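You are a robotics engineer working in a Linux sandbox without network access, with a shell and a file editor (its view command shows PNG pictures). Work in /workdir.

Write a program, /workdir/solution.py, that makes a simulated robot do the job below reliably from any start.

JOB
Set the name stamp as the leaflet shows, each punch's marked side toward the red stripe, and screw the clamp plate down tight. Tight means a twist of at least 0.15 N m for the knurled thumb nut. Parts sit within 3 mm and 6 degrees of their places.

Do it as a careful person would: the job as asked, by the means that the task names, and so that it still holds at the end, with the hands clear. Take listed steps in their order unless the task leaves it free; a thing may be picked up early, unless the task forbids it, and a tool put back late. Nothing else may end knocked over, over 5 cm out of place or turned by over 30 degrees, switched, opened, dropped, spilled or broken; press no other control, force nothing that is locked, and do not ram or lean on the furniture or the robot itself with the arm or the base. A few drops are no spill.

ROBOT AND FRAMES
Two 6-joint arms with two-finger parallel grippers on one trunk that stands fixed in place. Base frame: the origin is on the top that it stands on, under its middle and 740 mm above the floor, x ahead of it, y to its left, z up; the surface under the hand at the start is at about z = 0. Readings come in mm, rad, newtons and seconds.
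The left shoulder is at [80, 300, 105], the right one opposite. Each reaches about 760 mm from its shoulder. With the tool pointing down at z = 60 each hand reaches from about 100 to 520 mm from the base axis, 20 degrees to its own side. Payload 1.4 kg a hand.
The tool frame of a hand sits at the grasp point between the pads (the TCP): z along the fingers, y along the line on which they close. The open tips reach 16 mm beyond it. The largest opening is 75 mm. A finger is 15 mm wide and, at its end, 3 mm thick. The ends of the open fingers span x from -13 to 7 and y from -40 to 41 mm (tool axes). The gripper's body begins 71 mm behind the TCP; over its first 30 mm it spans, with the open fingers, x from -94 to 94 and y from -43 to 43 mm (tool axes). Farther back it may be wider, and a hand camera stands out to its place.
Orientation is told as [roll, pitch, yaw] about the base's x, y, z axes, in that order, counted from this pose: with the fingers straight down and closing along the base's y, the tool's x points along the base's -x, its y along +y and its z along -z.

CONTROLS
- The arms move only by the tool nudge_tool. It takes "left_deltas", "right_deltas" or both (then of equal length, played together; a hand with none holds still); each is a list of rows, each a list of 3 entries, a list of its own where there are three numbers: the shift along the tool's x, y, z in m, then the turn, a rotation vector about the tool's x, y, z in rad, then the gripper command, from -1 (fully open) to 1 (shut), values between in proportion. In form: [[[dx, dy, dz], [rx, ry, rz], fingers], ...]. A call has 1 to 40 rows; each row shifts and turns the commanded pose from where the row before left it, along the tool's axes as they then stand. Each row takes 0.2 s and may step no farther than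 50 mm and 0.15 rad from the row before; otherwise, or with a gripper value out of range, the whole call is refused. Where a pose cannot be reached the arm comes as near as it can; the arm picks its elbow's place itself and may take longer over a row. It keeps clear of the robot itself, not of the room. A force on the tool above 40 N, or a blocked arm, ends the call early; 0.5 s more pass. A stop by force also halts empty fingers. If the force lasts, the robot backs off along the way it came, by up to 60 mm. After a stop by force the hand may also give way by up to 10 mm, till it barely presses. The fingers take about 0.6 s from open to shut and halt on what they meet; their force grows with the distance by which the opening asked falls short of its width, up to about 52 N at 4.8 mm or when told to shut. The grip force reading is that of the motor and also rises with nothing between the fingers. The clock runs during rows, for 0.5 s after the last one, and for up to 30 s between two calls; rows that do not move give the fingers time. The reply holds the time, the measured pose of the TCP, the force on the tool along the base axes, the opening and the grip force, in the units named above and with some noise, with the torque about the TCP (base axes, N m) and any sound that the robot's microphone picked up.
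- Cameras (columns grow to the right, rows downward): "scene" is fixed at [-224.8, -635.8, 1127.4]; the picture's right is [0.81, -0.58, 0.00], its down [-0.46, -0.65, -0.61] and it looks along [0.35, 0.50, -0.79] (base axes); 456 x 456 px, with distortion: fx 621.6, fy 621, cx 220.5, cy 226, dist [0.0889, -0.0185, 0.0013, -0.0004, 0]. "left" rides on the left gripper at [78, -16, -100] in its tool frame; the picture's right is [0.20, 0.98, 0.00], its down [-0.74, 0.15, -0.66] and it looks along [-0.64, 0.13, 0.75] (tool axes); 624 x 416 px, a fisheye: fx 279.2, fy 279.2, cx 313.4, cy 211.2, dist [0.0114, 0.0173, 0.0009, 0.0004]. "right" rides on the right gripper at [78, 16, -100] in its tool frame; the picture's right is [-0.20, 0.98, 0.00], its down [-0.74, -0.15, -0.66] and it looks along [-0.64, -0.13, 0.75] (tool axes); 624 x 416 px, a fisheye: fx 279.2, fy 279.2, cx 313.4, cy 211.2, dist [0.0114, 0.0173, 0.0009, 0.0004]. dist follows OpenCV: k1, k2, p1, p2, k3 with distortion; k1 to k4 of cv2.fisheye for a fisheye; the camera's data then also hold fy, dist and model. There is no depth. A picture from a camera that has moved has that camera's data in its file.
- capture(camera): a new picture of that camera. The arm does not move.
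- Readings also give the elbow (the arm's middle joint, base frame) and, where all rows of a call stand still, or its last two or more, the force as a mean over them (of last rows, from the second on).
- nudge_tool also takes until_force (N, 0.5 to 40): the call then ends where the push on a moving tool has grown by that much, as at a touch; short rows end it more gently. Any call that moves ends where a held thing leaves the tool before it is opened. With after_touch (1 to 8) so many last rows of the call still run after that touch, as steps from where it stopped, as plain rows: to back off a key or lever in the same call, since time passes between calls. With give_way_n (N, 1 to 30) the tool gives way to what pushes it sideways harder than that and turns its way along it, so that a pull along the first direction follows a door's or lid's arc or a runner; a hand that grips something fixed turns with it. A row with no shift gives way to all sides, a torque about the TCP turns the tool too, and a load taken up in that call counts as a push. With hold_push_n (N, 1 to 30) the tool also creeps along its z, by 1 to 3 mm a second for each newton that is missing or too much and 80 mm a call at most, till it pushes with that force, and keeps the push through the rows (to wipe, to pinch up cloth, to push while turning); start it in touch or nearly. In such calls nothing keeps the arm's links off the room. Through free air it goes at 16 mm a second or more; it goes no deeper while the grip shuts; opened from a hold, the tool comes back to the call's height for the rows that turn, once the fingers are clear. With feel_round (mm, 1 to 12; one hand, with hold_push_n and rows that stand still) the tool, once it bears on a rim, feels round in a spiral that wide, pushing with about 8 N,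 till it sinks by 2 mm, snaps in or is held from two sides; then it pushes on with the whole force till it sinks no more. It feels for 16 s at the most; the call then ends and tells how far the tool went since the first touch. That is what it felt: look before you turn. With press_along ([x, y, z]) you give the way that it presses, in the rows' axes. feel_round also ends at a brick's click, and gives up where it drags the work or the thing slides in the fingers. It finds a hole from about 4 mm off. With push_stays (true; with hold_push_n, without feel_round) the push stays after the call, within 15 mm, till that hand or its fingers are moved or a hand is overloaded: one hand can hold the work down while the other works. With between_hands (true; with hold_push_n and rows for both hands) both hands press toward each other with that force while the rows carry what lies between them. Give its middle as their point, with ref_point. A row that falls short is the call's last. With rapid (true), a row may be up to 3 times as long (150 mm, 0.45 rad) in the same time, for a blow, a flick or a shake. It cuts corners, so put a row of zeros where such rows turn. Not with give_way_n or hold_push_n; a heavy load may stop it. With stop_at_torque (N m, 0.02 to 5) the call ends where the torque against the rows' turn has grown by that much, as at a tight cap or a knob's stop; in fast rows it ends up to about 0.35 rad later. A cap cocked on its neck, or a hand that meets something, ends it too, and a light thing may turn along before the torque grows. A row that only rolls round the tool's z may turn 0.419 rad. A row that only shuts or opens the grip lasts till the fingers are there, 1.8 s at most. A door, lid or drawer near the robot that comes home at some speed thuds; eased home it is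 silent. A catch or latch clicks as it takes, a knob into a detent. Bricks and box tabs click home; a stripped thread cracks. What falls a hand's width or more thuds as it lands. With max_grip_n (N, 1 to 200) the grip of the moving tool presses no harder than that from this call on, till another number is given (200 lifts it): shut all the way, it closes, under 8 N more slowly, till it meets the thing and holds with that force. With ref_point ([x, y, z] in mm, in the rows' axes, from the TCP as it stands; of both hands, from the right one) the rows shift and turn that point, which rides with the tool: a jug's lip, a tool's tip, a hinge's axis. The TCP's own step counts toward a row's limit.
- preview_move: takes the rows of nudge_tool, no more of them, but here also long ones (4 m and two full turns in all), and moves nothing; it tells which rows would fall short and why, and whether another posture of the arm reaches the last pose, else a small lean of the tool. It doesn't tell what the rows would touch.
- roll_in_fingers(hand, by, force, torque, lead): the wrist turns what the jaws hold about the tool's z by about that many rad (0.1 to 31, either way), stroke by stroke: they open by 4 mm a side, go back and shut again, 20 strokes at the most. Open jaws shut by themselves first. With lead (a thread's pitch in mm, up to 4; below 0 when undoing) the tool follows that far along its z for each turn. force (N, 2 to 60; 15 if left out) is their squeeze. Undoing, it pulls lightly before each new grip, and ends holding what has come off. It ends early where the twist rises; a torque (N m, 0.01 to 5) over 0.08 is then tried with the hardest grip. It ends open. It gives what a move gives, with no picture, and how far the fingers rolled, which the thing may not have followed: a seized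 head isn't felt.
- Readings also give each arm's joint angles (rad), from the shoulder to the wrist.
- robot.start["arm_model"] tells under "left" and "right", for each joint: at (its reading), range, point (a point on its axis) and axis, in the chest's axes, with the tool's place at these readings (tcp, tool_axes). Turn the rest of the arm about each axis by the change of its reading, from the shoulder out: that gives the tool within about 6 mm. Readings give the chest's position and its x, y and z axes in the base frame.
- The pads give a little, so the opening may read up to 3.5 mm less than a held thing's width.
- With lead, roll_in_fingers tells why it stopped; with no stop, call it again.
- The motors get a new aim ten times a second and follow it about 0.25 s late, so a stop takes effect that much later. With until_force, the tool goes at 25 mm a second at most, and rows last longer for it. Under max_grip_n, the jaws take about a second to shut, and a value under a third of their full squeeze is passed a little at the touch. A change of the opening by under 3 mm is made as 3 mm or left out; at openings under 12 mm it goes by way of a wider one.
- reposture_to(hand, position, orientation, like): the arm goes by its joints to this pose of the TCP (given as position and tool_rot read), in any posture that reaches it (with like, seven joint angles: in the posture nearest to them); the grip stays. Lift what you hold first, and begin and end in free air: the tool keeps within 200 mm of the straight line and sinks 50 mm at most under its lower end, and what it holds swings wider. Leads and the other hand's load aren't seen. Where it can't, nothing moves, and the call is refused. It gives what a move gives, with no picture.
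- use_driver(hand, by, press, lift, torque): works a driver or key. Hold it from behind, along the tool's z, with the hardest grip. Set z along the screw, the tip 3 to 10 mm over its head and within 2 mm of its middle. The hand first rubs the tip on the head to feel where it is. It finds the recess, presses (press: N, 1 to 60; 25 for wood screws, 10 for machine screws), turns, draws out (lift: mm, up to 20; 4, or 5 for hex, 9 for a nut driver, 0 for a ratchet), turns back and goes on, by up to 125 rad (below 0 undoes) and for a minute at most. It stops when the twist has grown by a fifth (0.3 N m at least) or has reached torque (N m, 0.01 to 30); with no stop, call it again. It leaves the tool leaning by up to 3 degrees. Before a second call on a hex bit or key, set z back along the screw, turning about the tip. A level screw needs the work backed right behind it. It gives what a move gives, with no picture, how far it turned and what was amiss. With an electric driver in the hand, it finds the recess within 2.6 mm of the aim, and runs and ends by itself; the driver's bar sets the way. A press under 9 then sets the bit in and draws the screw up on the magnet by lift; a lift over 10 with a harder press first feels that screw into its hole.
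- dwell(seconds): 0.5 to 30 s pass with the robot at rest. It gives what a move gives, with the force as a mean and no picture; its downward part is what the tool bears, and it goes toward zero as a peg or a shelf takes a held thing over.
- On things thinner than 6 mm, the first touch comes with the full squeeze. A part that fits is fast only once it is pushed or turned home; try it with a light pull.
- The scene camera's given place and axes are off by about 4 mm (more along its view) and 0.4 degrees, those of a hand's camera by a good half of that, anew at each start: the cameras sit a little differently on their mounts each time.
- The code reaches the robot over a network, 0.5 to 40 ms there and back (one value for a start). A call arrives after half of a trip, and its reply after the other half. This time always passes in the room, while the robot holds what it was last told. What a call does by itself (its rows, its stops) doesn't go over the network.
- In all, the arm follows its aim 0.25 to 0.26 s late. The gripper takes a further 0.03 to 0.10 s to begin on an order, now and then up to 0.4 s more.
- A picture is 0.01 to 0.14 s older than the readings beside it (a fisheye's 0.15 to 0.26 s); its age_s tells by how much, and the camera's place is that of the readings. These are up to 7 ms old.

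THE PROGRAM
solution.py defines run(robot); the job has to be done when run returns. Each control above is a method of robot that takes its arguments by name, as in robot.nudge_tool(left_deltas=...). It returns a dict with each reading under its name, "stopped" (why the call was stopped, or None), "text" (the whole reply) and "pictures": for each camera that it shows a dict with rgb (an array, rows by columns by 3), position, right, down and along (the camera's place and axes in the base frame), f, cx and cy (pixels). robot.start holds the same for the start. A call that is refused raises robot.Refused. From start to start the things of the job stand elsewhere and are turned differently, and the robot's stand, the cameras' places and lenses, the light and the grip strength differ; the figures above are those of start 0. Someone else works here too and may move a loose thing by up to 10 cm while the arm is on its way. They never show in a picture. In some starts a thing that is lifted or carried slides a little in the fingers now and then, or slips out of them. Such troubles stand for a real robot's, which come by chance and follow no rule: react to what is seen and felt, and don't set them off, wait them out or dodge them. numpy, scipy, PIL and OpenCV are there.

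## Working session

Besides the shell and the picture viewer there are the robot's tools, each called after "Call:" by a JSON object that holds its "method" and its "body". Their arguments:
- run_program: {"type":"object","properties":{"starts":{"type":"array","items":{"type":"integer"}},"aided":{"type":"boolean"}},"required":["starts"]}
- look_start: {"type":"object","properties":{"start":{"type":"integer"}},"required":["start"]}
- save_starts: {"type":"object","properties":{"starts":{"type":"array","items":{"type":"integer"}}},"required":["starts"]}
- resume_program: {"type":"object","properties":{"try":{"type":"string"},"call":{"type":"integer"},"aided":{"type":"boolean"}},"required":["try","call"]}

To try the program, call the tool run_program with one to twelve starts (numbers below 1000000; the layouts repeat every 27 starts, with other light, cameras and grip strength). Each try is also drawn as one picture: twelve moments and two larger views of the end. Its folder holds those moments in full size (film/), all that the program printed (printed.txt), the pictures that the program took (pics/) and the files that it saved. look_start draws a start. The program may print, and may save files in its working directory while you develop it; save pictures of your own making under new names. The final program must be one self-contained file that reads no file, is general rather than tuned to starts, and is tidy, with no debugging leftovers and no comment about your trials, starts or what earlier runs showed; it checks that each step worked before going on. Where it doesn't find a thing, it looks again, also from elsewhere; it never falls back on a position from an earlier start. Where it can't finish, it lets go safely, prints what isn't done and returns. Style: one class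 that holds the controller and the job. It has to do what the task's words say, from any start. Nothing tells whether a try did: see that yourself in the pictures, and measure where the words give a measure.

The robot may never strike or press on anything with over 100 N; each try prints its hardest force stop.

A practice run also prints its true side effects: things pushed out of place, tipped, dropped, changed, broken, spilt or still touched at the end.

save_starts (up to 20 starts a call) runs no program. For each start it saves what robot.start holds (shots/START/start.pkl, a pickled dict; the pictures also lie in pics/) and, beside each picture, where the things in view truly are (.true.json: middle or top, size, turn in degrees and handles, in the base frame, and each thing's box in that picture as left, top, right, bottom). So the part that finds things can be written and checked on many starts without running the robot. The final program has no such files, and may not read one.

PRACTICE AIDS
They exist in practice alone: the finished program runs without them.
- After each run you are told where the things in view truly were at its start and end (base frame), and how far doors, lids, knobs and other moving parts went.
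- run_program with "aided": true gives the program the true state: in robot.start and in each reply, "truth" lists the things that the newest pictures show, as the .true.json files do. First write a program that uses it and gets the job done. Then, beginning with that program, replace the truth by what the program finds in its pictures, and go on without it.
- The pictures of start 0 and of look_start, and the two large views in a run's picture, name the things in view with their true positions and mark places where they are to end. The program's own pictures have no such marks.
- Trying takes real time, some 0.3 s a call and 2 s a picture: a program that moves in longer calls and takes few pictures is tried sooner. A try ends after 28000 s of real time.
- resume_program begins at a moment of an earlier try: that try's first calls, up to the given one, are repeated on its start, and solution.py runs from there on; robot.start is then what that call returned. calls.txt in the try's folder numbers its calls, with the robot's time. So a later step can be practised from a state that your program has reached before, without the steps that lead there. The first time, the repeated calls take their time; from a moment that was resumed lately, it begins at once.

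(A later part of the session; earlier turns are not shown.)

```bash
cd /workdir && wc -l src/*.py dev/harness.py && cat build.sh && cat src/a_head.py src/b_geometry.py src/c_motion.py
```

```text
  101 src/a_head.py
  224 src/b_geometry.py
  165 src/c_motion.py
  360 src/d_vision.py
   94 src/e_room.py
  220 src/f_search.py
  231 src/g_handle.py
  229 src/h_job.py
   75 dev/harness.py
 1699 total
# usage: sh build.sh [dev [STOP [RESUME]] | final]
cd /workdir; cat src/[a-z]_*.py > dev/job.py
if [ "$1" = dev ]; then
  cat dev/job.py dev/harness.py > solution.py
  echo "STOP = ${2:-None}" >> solution.py
  if [ -n "$3" ]; then echo "RESUME = '/workdir/$3'" >> solution.py; else echo "RESUME = None" >> solution.py; fi
fi
if [ "$1" = final ]; then grep -v '# DBG$' dev/job.py | cat -s > /tmp/s.py; python3 dev/tidy.py; fi
python3 -m py_compile dev/job.py solution.py
"""Sets the name stamp: the punches into the holder, the clamp plate on top, both nuts tight.

Lengths are in mm, angles in rad. Places are kept in the frame of the felt mat: its origin is on
the table under the mat's middle, x points away from the robot, y to the left and z up. The arms'
readings are too far off for this job, so every hand picture is matched to the edges of the mat,
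the holder and the plate, and that match keeps a model of each arm calibrated.
"""
from types import SimpleNamespace

import cv2
import numpy as np
from numpy.linalg import inv, norm
from scipy import ndimage
from scipy.spatial.transform import Rotation
from scipy.special import expit

X, Y, Z = np.eye(3)

# The job. Each line: the x of its row on the holder, and its letters from right to left.
LINES = ((15, "DIVRASHA"), (-15, "BRASS"))
SEATS = [(row, index) for row, (_, letters) in enumerate(LINES) for index in range(len(letters))]
PITCH = 19.0
TIGHT = 0.15

# The station. Sizes come as half lengths in x and y.
MAT, MAT_TOP = (159.3, 369.2), 9.2
HOLDER, HOLDER_TOP, HOLDER_X = (31.2, 128.1), 27.5, 30.0
POCKET, POCKET_FLOOR = (9.15, 7.6), 16.5
STUD_Y, STUD_TOP = 112.0, 43.0
PLATE, PLATE_THICK, PLATE_X, REST_TOP = (28.22, 127.25), 6.0, -85.0, 19.4
SLOTS = ((15, (6.74, 75.15)), (-15, (6.74, 46.64)))
LEAFLET_HALF, LEAFLET_LEAN = 210.0, 0.53
NUT_RADIUS, NUT_HOLE, NUT_HIGH, THREAD, THREAD_START = 12.4, 3.6, 10.7, 1.25, 40.3

# A punch: the origin is under its foot and its marked side faces -y. Boxes: half x, half y, z, z.
FOOT, SHANK = (7.3, 8.8, 0.0, 11.0), (7.5, 5.8, 11.0, 30.0)
FACE_Z, MARK_Z, GRIP_Z = 31.25, 20.0, 22.5
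STROKES = {
    "A": [[(-4, -4.1), (0, 4.2), (4, -4.1)], [(-2.5, -1.65), (2.5, -1.65)]],
    "B": [[(-4.1, .2), (2.5, .1), (3.5, 2.8), (1.6, 4.2), (-4.1, 4.2), (-4.1, -4.2), (2, -4.2),
           (4.2, -2.9), (3.2, .5)]],
    "D": [[(-4.1, -4.2), (-4.1, 4.2), (.85, 4.2), (4.1, 2.2), (4.1, -2.2), (.85, -4.2),
           (-4.1, -4.2)]],
    "E": [[(4.1, 4.2), (-4.1, 4.2), (-4.1, -4.2), (4.1, -4.2)], [(-4.1, 0), (2.1, 0)]],
    "H": [[(-4.1, -4.2), (-4.1, 4.2)], [(4.1, -4.2), (4.1, 4.2)], [(-4.1, 0), (4.1, 0)]],
    "I": [[(0, -4.2), (0, 4.2)], [(-2.1, 4.2), (2.1, 4.2)], [(-2.1, -4.2), (2.1, -4.2)]],
    "K": [[(-4, -4.1), (-4, 4.1)], [(4, 4.1), (-3.9, -.9)], [(-1.2, .9), (4, -4.1)]],
    "L": [[(-4.1, 4.1), (-4.1, -4.2), (4, -4.2)]],
    "R": [[(-4.1, -4.1), (-4.1, 4.2), (2, 4.2), (4.2, 2.6), (3.1, -.1), (-4.1, -.5)],
          [(-.2, -.3), (3.9, -4.1)]],
    "S": [[(3.9, 3.1), (1.8, 4.3), (-2, 4.3), (-4.1, 2.8), (-3.6, .75), (3.6, -.75), (4.1, -2.8),
           (2, -4.3), (-1.8, -4.3), (-3.9, -3.1)]],
    "V": [[(-4, 4.2), (0, -4.1), (4, 4.2)]],
}
SYMMETRIC = "HIS"

# The channels that are made of each picture. PLAIN is low only for dark grey, as on a punch.
LIGHT, GREEN, PLAIN, YELLOW = range(4)

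# An arm: the step to each joint and its axis, from the shoulder out, then the step to the TCP.
LINKS = ((0, 0, 105), (20, 0, 0), (0, 0, 264), (-60, 0, 245), (0, 0, 74.5), (0, 0, 0))
AXES = (Z, Y, Y, Y, X, Z)
TCP = np.array([44, 0, 165.8])
LOW = np.array([-2.58, -1.536, 0.035, -1.536, -1.536, -2.059])
HIGH = np.array([2.58, 2.059, 3.054, 1.536, 1.536, 2.059])
STIFFNESS = np.array([80, 80, 80, 10, 10, 10])
DOWN = np.diag([-1.0, 1, -1, 1])

# Spread of an arm's calibration: base twist, joint zeros, sag, slack, tool twist, local twist.
ARM_SPREAD = np.array([15, 15, 8, .02, .025, .03] + [.03] * 6 + [0, .01, .01, .015, .015, 0]
                      + [.002] * 6 + [3, 3, 3, .01, .01, .01] + [.4, .4, .4, .002, .002, .002])
ARM_SLACK = np.array([-.003, -.001, 0, -.002, -.003, -.004])
# How far a joint's aim has to lead it: friction, friction per load, offset, offset per load.
LEAD = np.array([[9, 0, 0, 0], [0, 19, 0, 2], [4, 14, 0, 2],
                 [14, 0, 0, 20], [14, 20, 0, 35], [14, 0, 0, 0]]) * 1e-3

# The hand in the tool frame, as cross-sections (z, x from, x to, y from, y to). A finger's y counts
# from its pad; the camera's is that of the left hand.
FINGER = ((16, -6, 7, 0, 2.5), (2, -18, 7.5, 0, 4.5), (-22, -38, 8.5, 0, 11), (-42, -60, 9.5, 0, 18),
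          (-58, -94, 11, 0, 25), (-72, -94, 11, 0, 25))
PALM = ((-60, -94, 11, -47, 47), (-92, -94, 11, -47, 47))
WRIST = ((-92, -78, -10, -35, 35), (-205, -78, -10, -35, 35))
CAMERA = ((-93, 68, 96, -31, -1), (-105, 0, 96, -31, -1), (-135, -10, 85, -31, -1))
# The edges that a finger shows its camera: from, to, the side that is not finger.
FINGER_EDGES = (((7, 2, 14), (7.5, 4, 2), Y), ((7.5, 3.9, -2), (9, 11.2, -30), Y),
                ((6, .8, 14.8), (6, 2, 14.8), X + Z), ((5, .6, 16), (-5, .6, 16), -Y),
                ((-9, .35, 12), (-36, 1.5, -20), -Y))

# The height map that keeps the hands off things: its half size, and how much its layers are grown.
RELIEF_SPAN = np.array([460, 720])
RELIEF_GROWTH = np.array([0, 2, 4, 7, 12])
# Hands and what they carry travel above this height, which nothing on the table reaches.
CEILING = 49.0

# How wide the fingers open for each kind of thing, and between which gaps they hold it.
OPENING = {"punch": 27.0, "nut": 39.0, "plate": 75.0}
HOLD = {"punch": (8.5, 19), "nut": (21, 28), "plate": (52, 59)}
# What it costs to put a thing down and grasp it anew, on the scale of StampSetter.effort.
REGRASP = 12.0
# How a punch is turned about the leading corner of its foot as it enters its pocket.
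TILT = np.radians([8, -10, 0])


def pose(shift=(0, 0, 0), turn=(0, 0, 0)):
    """Rigid transforms from shifts and rotation vectors; leading axes broadcast."""
    shift, turn = np.broadcast_arrays(np.array(shift, float), np.array(turn, float))
    out = np.zeros(shift.shape[:-1] + (4, 4))
    out[..., :3, :3] = Rotation.from_rotvec(turn.reshape(-1, 3).copy()).as_matrix().reshape(
        shift.shape + (3,))
    out[..., :3, 3] = shift
    out[..., 3, 3] = 1
    return out


def turned(axis, angle):
    return pose(turn=np.multiply.outer(angle, axis))


def twisted(six):
    return pose(six[..., :3], six[..., 3:])


def twist(m):
    """Shift and rotation vector of rigid transforms, the reverse of twisted."""
    turn = Rotation.from_matrix(m[..., :3, :3].reshape(-1, 3, 3)).as_rotvec()
    return np.concatenate([m[..., :3, 3], turn.reshape(m.shape[:-2] + (3,))], -1)


def moved(m, points):
    return np.asarray(points, float) @ np.swapaxes(m[..., :3, :3], -1, -2) + m[..., None, :3, 3]


def about(point, change):
    """A change of pose that is given about a point instead of the origin."""
    return pose(point) @ change @ pose(-point)


def heading(m):
    return np.arctan2(m[..., 1, 0], m[..., 0, 0])


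def grid(*axes):
    """All combinations of the given values, one a row."""
    return np.stack(np.meshgrid(*axes, indexing="ij"), -1).reshape(-1, len(axes)).astype(float)


def box(place, half_x, half_y, bottom, top):
    """A box as the pose of its middle and its half lengths."""
    return place @ pose((0, 0, (bottom + top) / 2)), np.array([half_x, half_y, (top - bottom) / 2])


def corners(solid):
    return moved(solid[0], grid((-1, 1), (-1, 1), (-1, 1)) * solid[1])


def skin(sections, step):
    """Points on the surface through a row of cross-sections, one array for each stretch."""
    stretches = []
    for a, b in zip(sections, sections[1:]):
        points = []
        for z, x0, x1, y0, y1 in np.linspace(a, b, int(abs(b[0] - a[0]) / step) + 2):
            xs, ys = (np.linspace(p, q, int((q - p) / step) + 2) for p, q in ((x0, x1), (y0, y1)))
            points += [grid(xs, (y0, y1), z), grid((x0, x1), ys[1:-1], z)]
        stretches.append(np.vstack(points))
    return stretches


def chain(q):
    """The frames of an arm's joints and of its tool, from the foot of the arm."""
    frames = [np.eye(4)]
    for i, (link, axis) in enumerate(zip(LINKS, AXES)):
        frames.append(frames[-1] @ pose(link, np.multiply.outer(q[..., i], axis)))
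    return frames[1:] + [frames[-1] @ pose(TCP)]


def joints_for(tool):
    """The joint angles, elbow up, for tool poses; NaN where they are out of reach."""
    wrist = tool[..., :3, 3] - tool[..., :3, :3] @ TCP - LINKS[0]
    swing = np.arctan2(wrist[..., 1], wrist[..., 0])
    r = turned(Z, -swing) @ tool
    pitch = np.arctan2(r[..., 0, 2], r[..., 2, 2]) % (2 * np.pi)
    out = np.hypot(wrist[..., 0], wrist[..., 1]) - LINKS[1][0] - LINKS[4][2] * np.sin(pitch)
    up = wrist[..., 2] - LINKS[4][2] * np.cos(pitch)
    upper, fore = norm(LINKS[2]), norm(LINKS[3])
    cosine = (out ** 2 + up ** 2 - upper ** 2 - fore ** 2) / (2 * upper * fore)
    bend = np.arccos(np.where(abs(cosine) < 1, cosine, np.nan))
    shoulder = np.arctan2(out, up) - np.arctan2(fore * np.sin(bend), upper + fore * np.cos(bend))
    elbow = bend - np.arctan2(LINKS[3][0], LINKS[3][2])
    return np.stack([swing, shoulder, elbow, pitch - shoulder - elbow,
                     -np.arcsin(r[..., 1, 2]), np.arctan2(r[..., 1, 0], r[..., 1, 1])], -1)


def torques(q, point, force):
    """The torque about each joint, in N m, of a force at a point of the tool."""
    frames = chain(q)
    at = moved(frames[-1], [point])[..., 0, :]
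    return np.stack([np.cross(f[..., :3, :3] @ axis, at - f[..., :3, 3]) @ force
                     for f, axis in zip(frames, AXES)], -1) / 1000


def load(q):
    """The lever of the hand's weight about each joint, in units of 300 mm."""
    return torques(q, (-44, 0, -110), Z) / 0.3


def eased(count):
    """Fractions of a way for so many rows, slow at both ends."""
    return (1 - np.cos(np.linspace(0, np.pi, max(int(count), 1) + 1)[1:])) / 2


def camera_pose(picture):
    axes = np.column_stack([picture["right"], picture["down"], picture["along"]])
    return pose(picture["position"], Rotation.from_matrix(axes).as_rotvec())


def pixels(lens, points):
    """Columns and rows of points that are given in the camera's axes."""
    x, y, z = np.moveaxis(points, -1, 0)
    k = lens["dist"]
    if lens["model"] == "fisheye":
        radius = np.hypot(x, y) + 1e-9
        angle = np.minimum(np.arctan2(radius, z), 1.8)
        scale = angle * np.polyval([k[3], k[2], k[1], k[0], 1], angle ** 2) / radius
    else:
        scale = np.polyval([k[4], k[1], k[0], 1], (x * x + y * y) / z ** 2) / z
    return np.stack([lens["f"] * x * scale + lens["cx"], lens["fy"] * y * scale + lens["cy"]], -1)


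def project(view, points):
    return pixels(view.lens, (points - view.pose[:3, 3]) @ view.pose[:3, :3])


def sample(image, where, outside=0.0):
    """An image's values at columns and rows."""
    return ndimage.map_coordinates(image, [where[..., 1], where[..., 0]], order=1, cval=outside)


def edge(start, end, side, channel, step=4.0, fine=False):
    """Points along an edge as rows: place, direction, the side on which the channel is higher,
    the channel, and whether the edge is too near to others for a wide search."""
    length = norm(np.subtract(end, start))
    points = np.linspace(start, end, max(3, int(length / step)))
    rest = np.r_[np.subtract(end, start) / length, side, channel, fine]
    return np.hstack([points, np.tile(rest, (len(points), 1))])


def rectangle(middle, half, inward, channel, trim, **options):
    """The edges of a level rectangle; inward is 1 where the channel is higher inside, else -1."""
    return np.vstack([edge(middle + out * far - along * (long - trim),
                           middle + out * far + along * (long - trim),
                           -inward * out, channel, **options)
                      for axis, along, far, long in ((X, Y, *half), (Y, X, *half[::-1]))
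                      for out in (axis, -axis)])


def stroke_image(letter, points, blur):
    """How white a punch's mirrored letter is at points of its face."""
    a, b = (np.array([p for line in STROKES[letter] for p in line[part]]) * (-1, 1)
            for part in (slice(None, -1), slice(1, None)))
    offset = points[..., None, :2] - a
    along = np.clip((offset * (b - a)).sum(-1) / ((b - a) ** 2).sum(-1), 0, 1)
    return expit((1 - norm(offset - along[..., None] * (b - a), axis=-1).min(-1)) / blur)


def best_place(points, image, patches, angles):
    """Where a pattern of weighted rectangles (weight, x, y, half x, half y) best fits a top view."""
    cell = points[1, 0, 0] - points[0, 0, 0]
    reach = int(max(np.hypot(abs(x) + a, abs(y) + b) for _, x, y, a, b in patches) / cell)
    steps = cell * np.arange(-reach, reach + 1)
    scores = []
    for angle in angles:
        local = moved(turned(Z, -angle), grid(steps, steps, 0))
        pattern = sum(weight * (abs(local[:, 0] - x) < a) * (abs(local[:, 1] - y) < b)
                      for weight, x, y, a, b in patches).reshape(len(steps), -1)
        scores.append(cv2.filter2D(image.astype(np.float32), -1, pattern / abs(pattern).sum(),
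                                   borderType=cv2.BORDER_CONSTANT))
    turn, *at = np.unravel_index(np.argmax(scores), np.shape(scores))
    return pose(points[tuple(at)], angles[turn] * Z)


def plane(xs, ys, z):
    return grid(xs, ys, z).reshape(len(xs), len(ys), 3)


def hand_poses(points, yaws, leans, back=0.0):
    """Tool poses that point at given places from above. A lean tips the hand to its camera's side."""
    return (pose(points, np.multiply.outer(yaws, Z)) @ DOWN @ turned(Y, -np.radians(leans))
            @ pose(np.multiply.outer(back, -Z)))


def body(kind):
    """Points along the edges of a punch or a nut."""
    if kind == "nut":
        return moved(turned(Z, np.radians(np.arange(0, 360, 12))),
                     grid(NUT_RADIUS, 0, (0, NUT_HIGH / 2, NUT_HIGH))).reshape(-1, 3)
    steps = grid(*[np.linspace(-1, 1, 5)] * 3)
    steps = steps[(abs(steps) == 1).sum(1) >= 2]
    return np.vstack([moved(place, steps * half)
                      for place, half in (box(np.eye(4), *part) for part in (FOOT, SHANK))])


def resting(kind, tilts):
    """Poses of a thing that touches the ground with its middle over the origin, for given tilts
    in degrees about x and y."""
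    turns = pose(turn=np.radians(np.c_[tilts, np.zeros(len(tilts))]))
    points = moved(turns, body(kind))
    return pose(-np.c_[points[..., :2].mean(1), points[..., 2].min(1)]) @ turns


def grasps_of(kind):
    """The ways to grasp a thing: tool poses in its frame, with their leans and their drawbacks.
    A grasp that is skew or off its usual height is odd: it only gets a thing out of a corner."""
    quarters = np.pi / 2 * np.arange(4)
    height, options = {
        "plate": (5, (quarters[1::2], (15, 20, 25), 0, 0, 0)),
        "nut": (8, (np.radians(np.arange(0, 360, 10)), range(-70, 71, 10), (0, 3), 0, 0)),
        "punch": (GRIP_Z, (quarters, np.r_[-135:-60:7.5, -60:60:5, 60:136:7.5], (0, 3, 6),
                           (0, -9, -17), (0, -0.28, 0.28)))}[kind]
    yaws, leans, backs, lows, skews = grid(*options).T
    # A punch is held a little aside, so that the fingers pass its neighbour in the holder.
    aside = -3.0 * (kind == "punch") * (abs(np.cos(yaws)) > 0.5) * (abs(leans) < 35)
    points = np.outer(height + lows, Z) + np.outer(aside, X)
    return SimpleNamespace(
        poses=hand_poses(points, yaws, leans, backs + 10) @ turned(Z, skews), leans=leans,
        drawbacks=backs / 2 + 3 * (lows != 0) + 4 * (skews != 0), odd=(lows != 0) | (skews != 0))


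class StampSetter:
    """The controller of both arms, and the job."""

    def __init__(self, robot):
        self.robot = robot
        self.arms = [self.new_arm("left", 1), self.new_arm("right", -1)]
        self.base = np.eye(4)
        self.holder = pose((HOLDER_X, 0, 0))
        self.plate = self.new_thing("plate", pose((PLATE_X, 0, REST_TOP)))
        self.plate_is_landmark = True
        self.patterns = self.letter_patterns()
        self.leaflet = SimpleNamespace(pose=pose((MAT[0] + 10, 0, 0), LEAFLET_LEAN * Y), half=500)
        self.grasps = {kind: grasps_of(kind) for kind in OPENING}
        self.things, self.views, self.reads, self.lost = [], [], [], []
        self.random = np.random.default_rng(0)

    def new_thing(self, kind, place):
        """A punch's letter is None till it is read; sided tells that its marked side is known."""
        return SimpleNamespace(kind=kind, pose=place, letter=None, match=0.0, sided=False,
                               seat=None, grasp=None, tries=0)

    # The arms' models

    def new_arm(self, name, side):
        start = self.robot.start
        arm = SimpleNamespace(
            name=name, side=side, foot=pose((60, 300 * side, 0)), way=np.zeros(6), held=None,
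            model=np.r_[np.zeros(18), ARM_SLACK, np.zeros(12)], doubt=np.diag(ARM_SPREAD ** 2),
            lead=LEAD.copy(), lead_doubt=np.tile(np.eye(4) * 3e-3 ** 2, (6, 1, 1)),
            push=np.zeros(6), opening=75.0, astray=True, parked=False, outlooks=None,
            looks=0, barred=[])
        self.read(arm, start)
        arm.aim = arm.last_look = arm.q
        arm.camera = inv(arm.foot @ chain(arm.q)[-1]) @ camera_pose(start["pictures"][name])
        return arm

    def read(self, arm, reply):
        turn = Rotation.from_euler("xyz", reply[arm.name + "_tool_rot"]).as_rotvec()
        arm.q = joints_for(inv(arm.foot) @ pose(reply[arm.name + "_position"], turn) @ DOWN)
        arm.gap = reply[arm.name + "_finger_gap"]
        arm.reply = reply

    def joint_errors(self, model, q, way):
        """By how much the links truly stand beyond the motors' readings."""
        return model[..., 6:12] + model[..., 12:18] * load(q) + model[..., 18:24] * way

    def mounts(self, arm, model):
        """The true pose of an arm's foot, and the offset of its tool."""
        return (self.base @ arm.foot @ twisted(model[..., :6]),
                twisted(model[..., 24:30] + model[..., 30:]))

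    def links(self, arm):
        return arm.q + self.joint_errors(arm.model, arm.q, arm.way)

    def tool(self, arm, links=None, model=None):
        """The true pose of the tool, as it stands or at the given link angles."""
        model = arm.model if model is None else model
        if links is None:
            links = arm.q + self.joint_errors(model, arm.q, arm.way)
        foot, offset = self.mounts(arm, model)
        return foot @ chain(links)[-1] @ offset

    def links_for(self, arm, tool, margin=0.05):
        """The link angles for true tool poses; NaN where a joint would be near its limit."""
        foot, offset = self.mounts(arm, arm.model)
        links = joints_for(inv(foot) @ tool @ inv(offset))
        q = links - arm.model[6:12]
        return np.where(((q > LOW + margin) & (q < HIGH - margin)).all(-1)[..., None], links, np.nan)

    def lead_terms(self, q, way):
        weight = load(q)
        return np.stack([way, way * abs(weight), np.ones_like(weight), weight], -1)

    def learn_lead(self, arm, joints):
        """Learns from how far the given joints came to rest behind their aims."""
        terms = self.lead_terms(arm.q, arm.way)
        for j in np.flatnonzero(joints):
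            doubt = arm.lead_doubt[j] + np.diag([1e-3, 0, 1.5e-3, 0]) ** 2
            gain = doubt @ terms[j] / (terms[j] @ doubt @ terms[j] + 2e-3 ** 2)
            arm.lead[j] += gain * np.clip(arm.aim[j] - arm.q[j] - terms[j] @ arm.lead[j], -.02, .02)
            arm.lead_doubt[j] = doubt - np.outer(gain, terms[j] @ doubt)

    # Motion

    def rows(self, arm, aims):
        """Joint aims as the argument of a move."""
        tools = chain(np.vstack([arm.aim, aims]))[-1]
        return {arm.name + "_deltas": [
            [(step[:3] / 1000).tolist(), step[3:].tolist(), 1 - arm.opening / 37.5]
            for step in twist(inv(tools[:-1]) @ tools[1:])]}

    def send(self, arm, aims, **options):
        """Plays joint aims as rows. Tells whether they all ran."""
        tools = chain(np.vstack([arm.aim, aims]))[-1]
        steps = twist(inv(tools[:-1]) @ tools[1:])
        splits = np.maximum(norm(steps[:, :3], axis=1) / 45, norm(steps[:, 3:], axis=1) / 0.14)
        splits /= 3 if options.get("rapid") else 1
        aims = np.vstack([np.linspace(a, b, int(n) + 2)[1:]
                          for a, b, n in zip(np.vstack([arm.aim, aims]), aims, splits)])
        for part in np.split(aims, range(40, len(aims), 40)):
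            reply = self.robot.nudge_tool(**self.rows(arm, part), **options)
            self.read(arm, reply)
            arm.aim, arm.parked = part[-1], False
            if reply["stopped"] or any("out of reach" in key for key in reply):
                arm.aim, arm.push, arm.astray = arm.q, np.zeros(6), True
                return False
        return True

    def drive(self, arm, path, free=True, push=(0, 0, 0), **options):
        """Takes the links along a path. Each joint's aim leads it by its friction, and by what
        it takes to push with the given force. A move that touches something is not free."""
        path = np.atleast_2d(path)
        if np.isnan(path).any():
            raise RuntimeError("a pose is out of reach")
        at, aim, aims, driven = self.links(arm), arm.aim - arm.push, [], np.zeros(6, bool)
        for links in path:
            going = abs(links - at) > 8e-4
            arm.way = np.where(going, np.sign(links - at), arm.way)
            q = links - self.joint_errors(arm.model, links - arm.model[6:12], arm.way)
            aim = np.where(going, q + (self.lead_terms(q, arm.way) * arm.lead).sum(-1), aim)
            at, driven = np.where(going, links, at), driven | going
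            aims.append(aim)
        aims, push = np.array(aims + aims[-1:]), torques(path[-1], 25 * Z, push) / STIFFNESS
        aims += np.linspace(arm.push, push, len(aims))
        arm.push = push
        if not self.send(arm, np.clip(aims, LOW + 0.005, HIGH - 0.005), **options):
            raise RuntimeError(arm.reply["stopped"] or f"the {arm.name} arm fell short")
        if free:
            self.learn_lead(arm, driven)

    def straight(self, start, goal, step):
        """Tool poses from one to another, about so many mm apart."""
        way = twist(inv(start) @ goal)
        count = max(norm(way[:3]), 150 * norm(way[3:])) / step + 1
        return start @ twisted(np.multiply.outer(eased(count), way))

    def glide(self, arm, *goals, step=4.0, free=True, **options):
        """Moves the tool in straight lines through the given poses."""
        stops = [self.tool(arm), *goals]
        tools = np.vstack([self.straight(a, b, step) for a, b in zip(stops, stops[1:])])
        self.drive(arm, self.links_for(arm, tools, margin=0), free, **options)

    def settle(self, arm, goal, within, lever=30.0):
        """Corrects the tool's pose till it is that near to the goal, also at so long a lever."""
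        for _ in range(5):
            off = twist(about(-goal[:3, 3], self.tool(arm) @ inv(goal)))
            if norm(off * (1, 1, 0.5, 20, 20, lever)) < within:
                break
            self.drive(arm, self.links_for(arm, goal, margin=0))

    def resync(self, arm):
        """In free air, makes the robot's commanded pose the one that is kept here."""
        tool, (swing, shoulder, elbow, pitch, side, roll) = arm.foot @ chain(arm.aim)[-1], arm.aim
        like = [-arm.side * swing, shoulder, 0, elbow, pitch, np.pi / 2 - arm.side * side,
                -arm.side * roll]
        self.read(arm, self.robot.reposture_to(
            hand=arm.name, position=tool[:3, 3].tolist(), like=[float(v) for v in like],
            orientation=Rotation.from_matrix((tool @ DOWN)[:3, :3]).as_euler("xyz").tolist()))
        arm.astray = False

    def grip(self, arm, opening):
        arm.opening = float(np.clip(opening, 0, 75))
        self.send(arm, [arm.aim] * 2)
```

Call:
{"method": "run_program", "body": {"starts": [1,14], "aided": true}}

```text
start 1: the program ran to its end; ended at 395 s after 219 calls; force stops 0; side effects: none; picture: runs/017_start1/film.png
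truly, at the start (base frame, mm): letter punch middle [184.0, -231.0, 25.0], turned 152.0 degrees; letter punch middle [267.0, 23.0, 25.0], turned -75.0 degrees; letter punch middle [118.0, 195.0, 16.0], turned -99.0 degrees; letter punch middle [390.0, 223.0, 25.0], turned -118.0 degrees; letter punch middle [158.0, 16.0, 25.0], turned -155.0 degrees; letter punch middle [266.0, 123.0, 25.0], turned -116.0 degrees; letter punch middle [347.0, -215.0, 25.0], turned 158.0 degrees; letter punch middle [340.0, 395.0, 25.0], turned 104.0 degrees; letter punch middle [389.0, -51.0, 25.0], turned -162.0 degrees; letter punch middle [240.0, 458.0, 25.0], turned 69.0 degrees; letter punch middle [397.0, 115.0, 25.0], turned -47.0 degrees; letter punch middle [179.0, -79.0, 25.0], turned -161.0 degrees; letter punch middle [398.0, -110.0, 25.0], turned 76.0 degrees; clamp plate middle [210.0, 100.0, 22.0], turned -90.0 degrees; knurled thumb nut middle [428.0, 273.0, 14.0], turned 11.0 degrees; knurled thumb nut middle [403.0, 63.0, 14.0], turned -179.0 degrees
truly, at the end (base frame, mm): letter punch middle [340.0, 34.0, 31.0], turned -89.0 degrees; letter punch middle [340.0, 53.0, 31.0], turned -90.0 degrees; letter punch middle [340.0, 72.0, 31.0], turned -89.0 degrees; letter punch middle [390.0, 223.0, 25.0], turned -118.0 degrees; letter punch middle [158.0, 16.0, 25.0], turned -155.0 degrees; letter punch middle [266.0, 123.0, 25.0], turned -116.0 degrees; letter punch middle [347.0, -215.0, 25.0], turned 158.0 degrees; letter punch middle [340.0, 395.0, 25.0], turned 104.0 degrees; letter punch middle [389.0, -51.0, 25.0], turned -162.0 degrees; letter punch middle [240.0, 458.0, 25.0], turned 69.0 degrees; letter punch middle [397.0, 115.0, 25.0], turned -47.0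 degrees; letter punch middle [179.0, -79.0, 25.0], turned -161.0 degrees; letter punch middle [398.0, -110.0, 25.0], turned 76.0 degrees; clamp plate middle [210.0, 100.0, 22.0], turned -90.0 degrees; knurled thumb nut middle [428.0, 273.0, 14.0], turned 11.0 degrees; knurled thumb nut middle [403.0, 63.0, 14.0], turned -179.0 degrees
Trouble with punch 1 of line 1: the punch is no longer where it was seen.

start 14: the program ran to its end; ended at 1748 s after 774 calls; force stops 0; side effects: none; picture: runs/017_start14/film.png
truly, at the start (base frame, mm): letter punch middle [102.0, -179.0, 8.0], turned 69.0 degrees; letter punch middle [375.0, 191.0, 25.0], turned 150.0 degrees; letter punch middle [93.0, 130.0, 8.0], turned -134.0 degrees; letter punch middle [376.0, 233.0, 25.0], turned -172.0 degrees; letter punch middle [169.0, -242.0, 25.0], turned -65.0 degrees; letter punch middle [391.0, 74.0, 25.0], turned -170.0 degrees; letter punch middle [361.0, -343.0, 25.0], turned 134.0 degrees; letter punch middle [269.0, 315.0, 25.0], turned 81.0 degrees; letter punch middle [265.0, 30.0, 25.0], turned 116.0 degrees; letter punch middle [105.0, 191.0, 8.0], turned 76.0 degrees; letter punch middle [418.0, 209.0, 25.0], turned 16.0 degrees; letter punch middle [101.0, -105.0, 8.0], turned -91.0 degrees; letter punch middle [427.0, -126.0, 25.0], turned 115.0 degrees; clamp plate middle [210.0, 0.0, 22.0], turned -90.0 degrees; knurled thumb nut middle [442.0, 140.0, 14.0], turned 154.0 degrees; knurled thumb nut middle [429.0, -200.0, 14.0], turned 86.0 degrees
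truly, at the end (base frame, mm): letter punch middle [102.0, -179.0, 8.0], turned 69.0 degrees; letter punch middle [375.0, 191.0, 25.0], turned 150.0 degrees; letter punch middle [325.0, 218.0, 17.0], turned 42.0 degrees; letter punch middle [376.0, 233.0, 25.0], turned -172.0 degrees; letter punch middle [169.0, -242.0, 25.0], turned -65.0 degrees; letter punch middle [391.0, 74.0, 25.0], turned -170.0 degrees; letter punch middle [361.0, -343.0, 25.0], turned 134.0 degrees; letter punch middle [269.0, 315.0, 25.0], turned 81.0 degrees; letter punch middle [265.0, 30.0, 25.0], turned 116.0 degrees; letter punch middle [105.0, 191.0, 8.0], turned 76.0 degrees; letter punch middle [418.0, 209.0, 25.0], turned 16.0 degrees; letter punch middle [331.0, -208.0, 17.0], turned -170.0 degrees; letter punch middle [427.0, -126.0, 25.0], turned 115.0 degrees; clamp plate middle [210.0, 0.0, 22.0], turned -90.0 degrees; knurled thumb nut middle [442.0, 140.0, 14.0], turned 154.0 degrees; knurled thumb nut middle [429.0, -200.0, 14.0], turned 86.0 degrees
Trouble with punch 1 of line 1: the punch was missed by the fingers.
Trouble with punch 1 of line 1: the punch could not be brought into a good grasp.
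Trouble with punch 1 of line 1: the punch can't be reached.
Trouble with punch 1 of line 1: no punch D was found.
Trouble with punch 1 of line 1: no punch D was found.
Trouble with punch 1 of line 1: no punch D was found.
Trouble with punch 1 of line 1: no punch D was found.
Trouble with punch 1 of line 1: the punch can't be reached.
Not done: punch 1 of line 1, punch 2 of line 1, punch 3 of line 1, punch 4 of line 1, punch 5 of line 1, punch 6 of line 1, punch 7 of line 1, punch 8 of line 1, punch 1 of line 2, punch 2 of line 2, punch 3 of line 2, punch 4 of line 2, punch 5 of line 2, the clamp plate, the left nut, the right nut.
```

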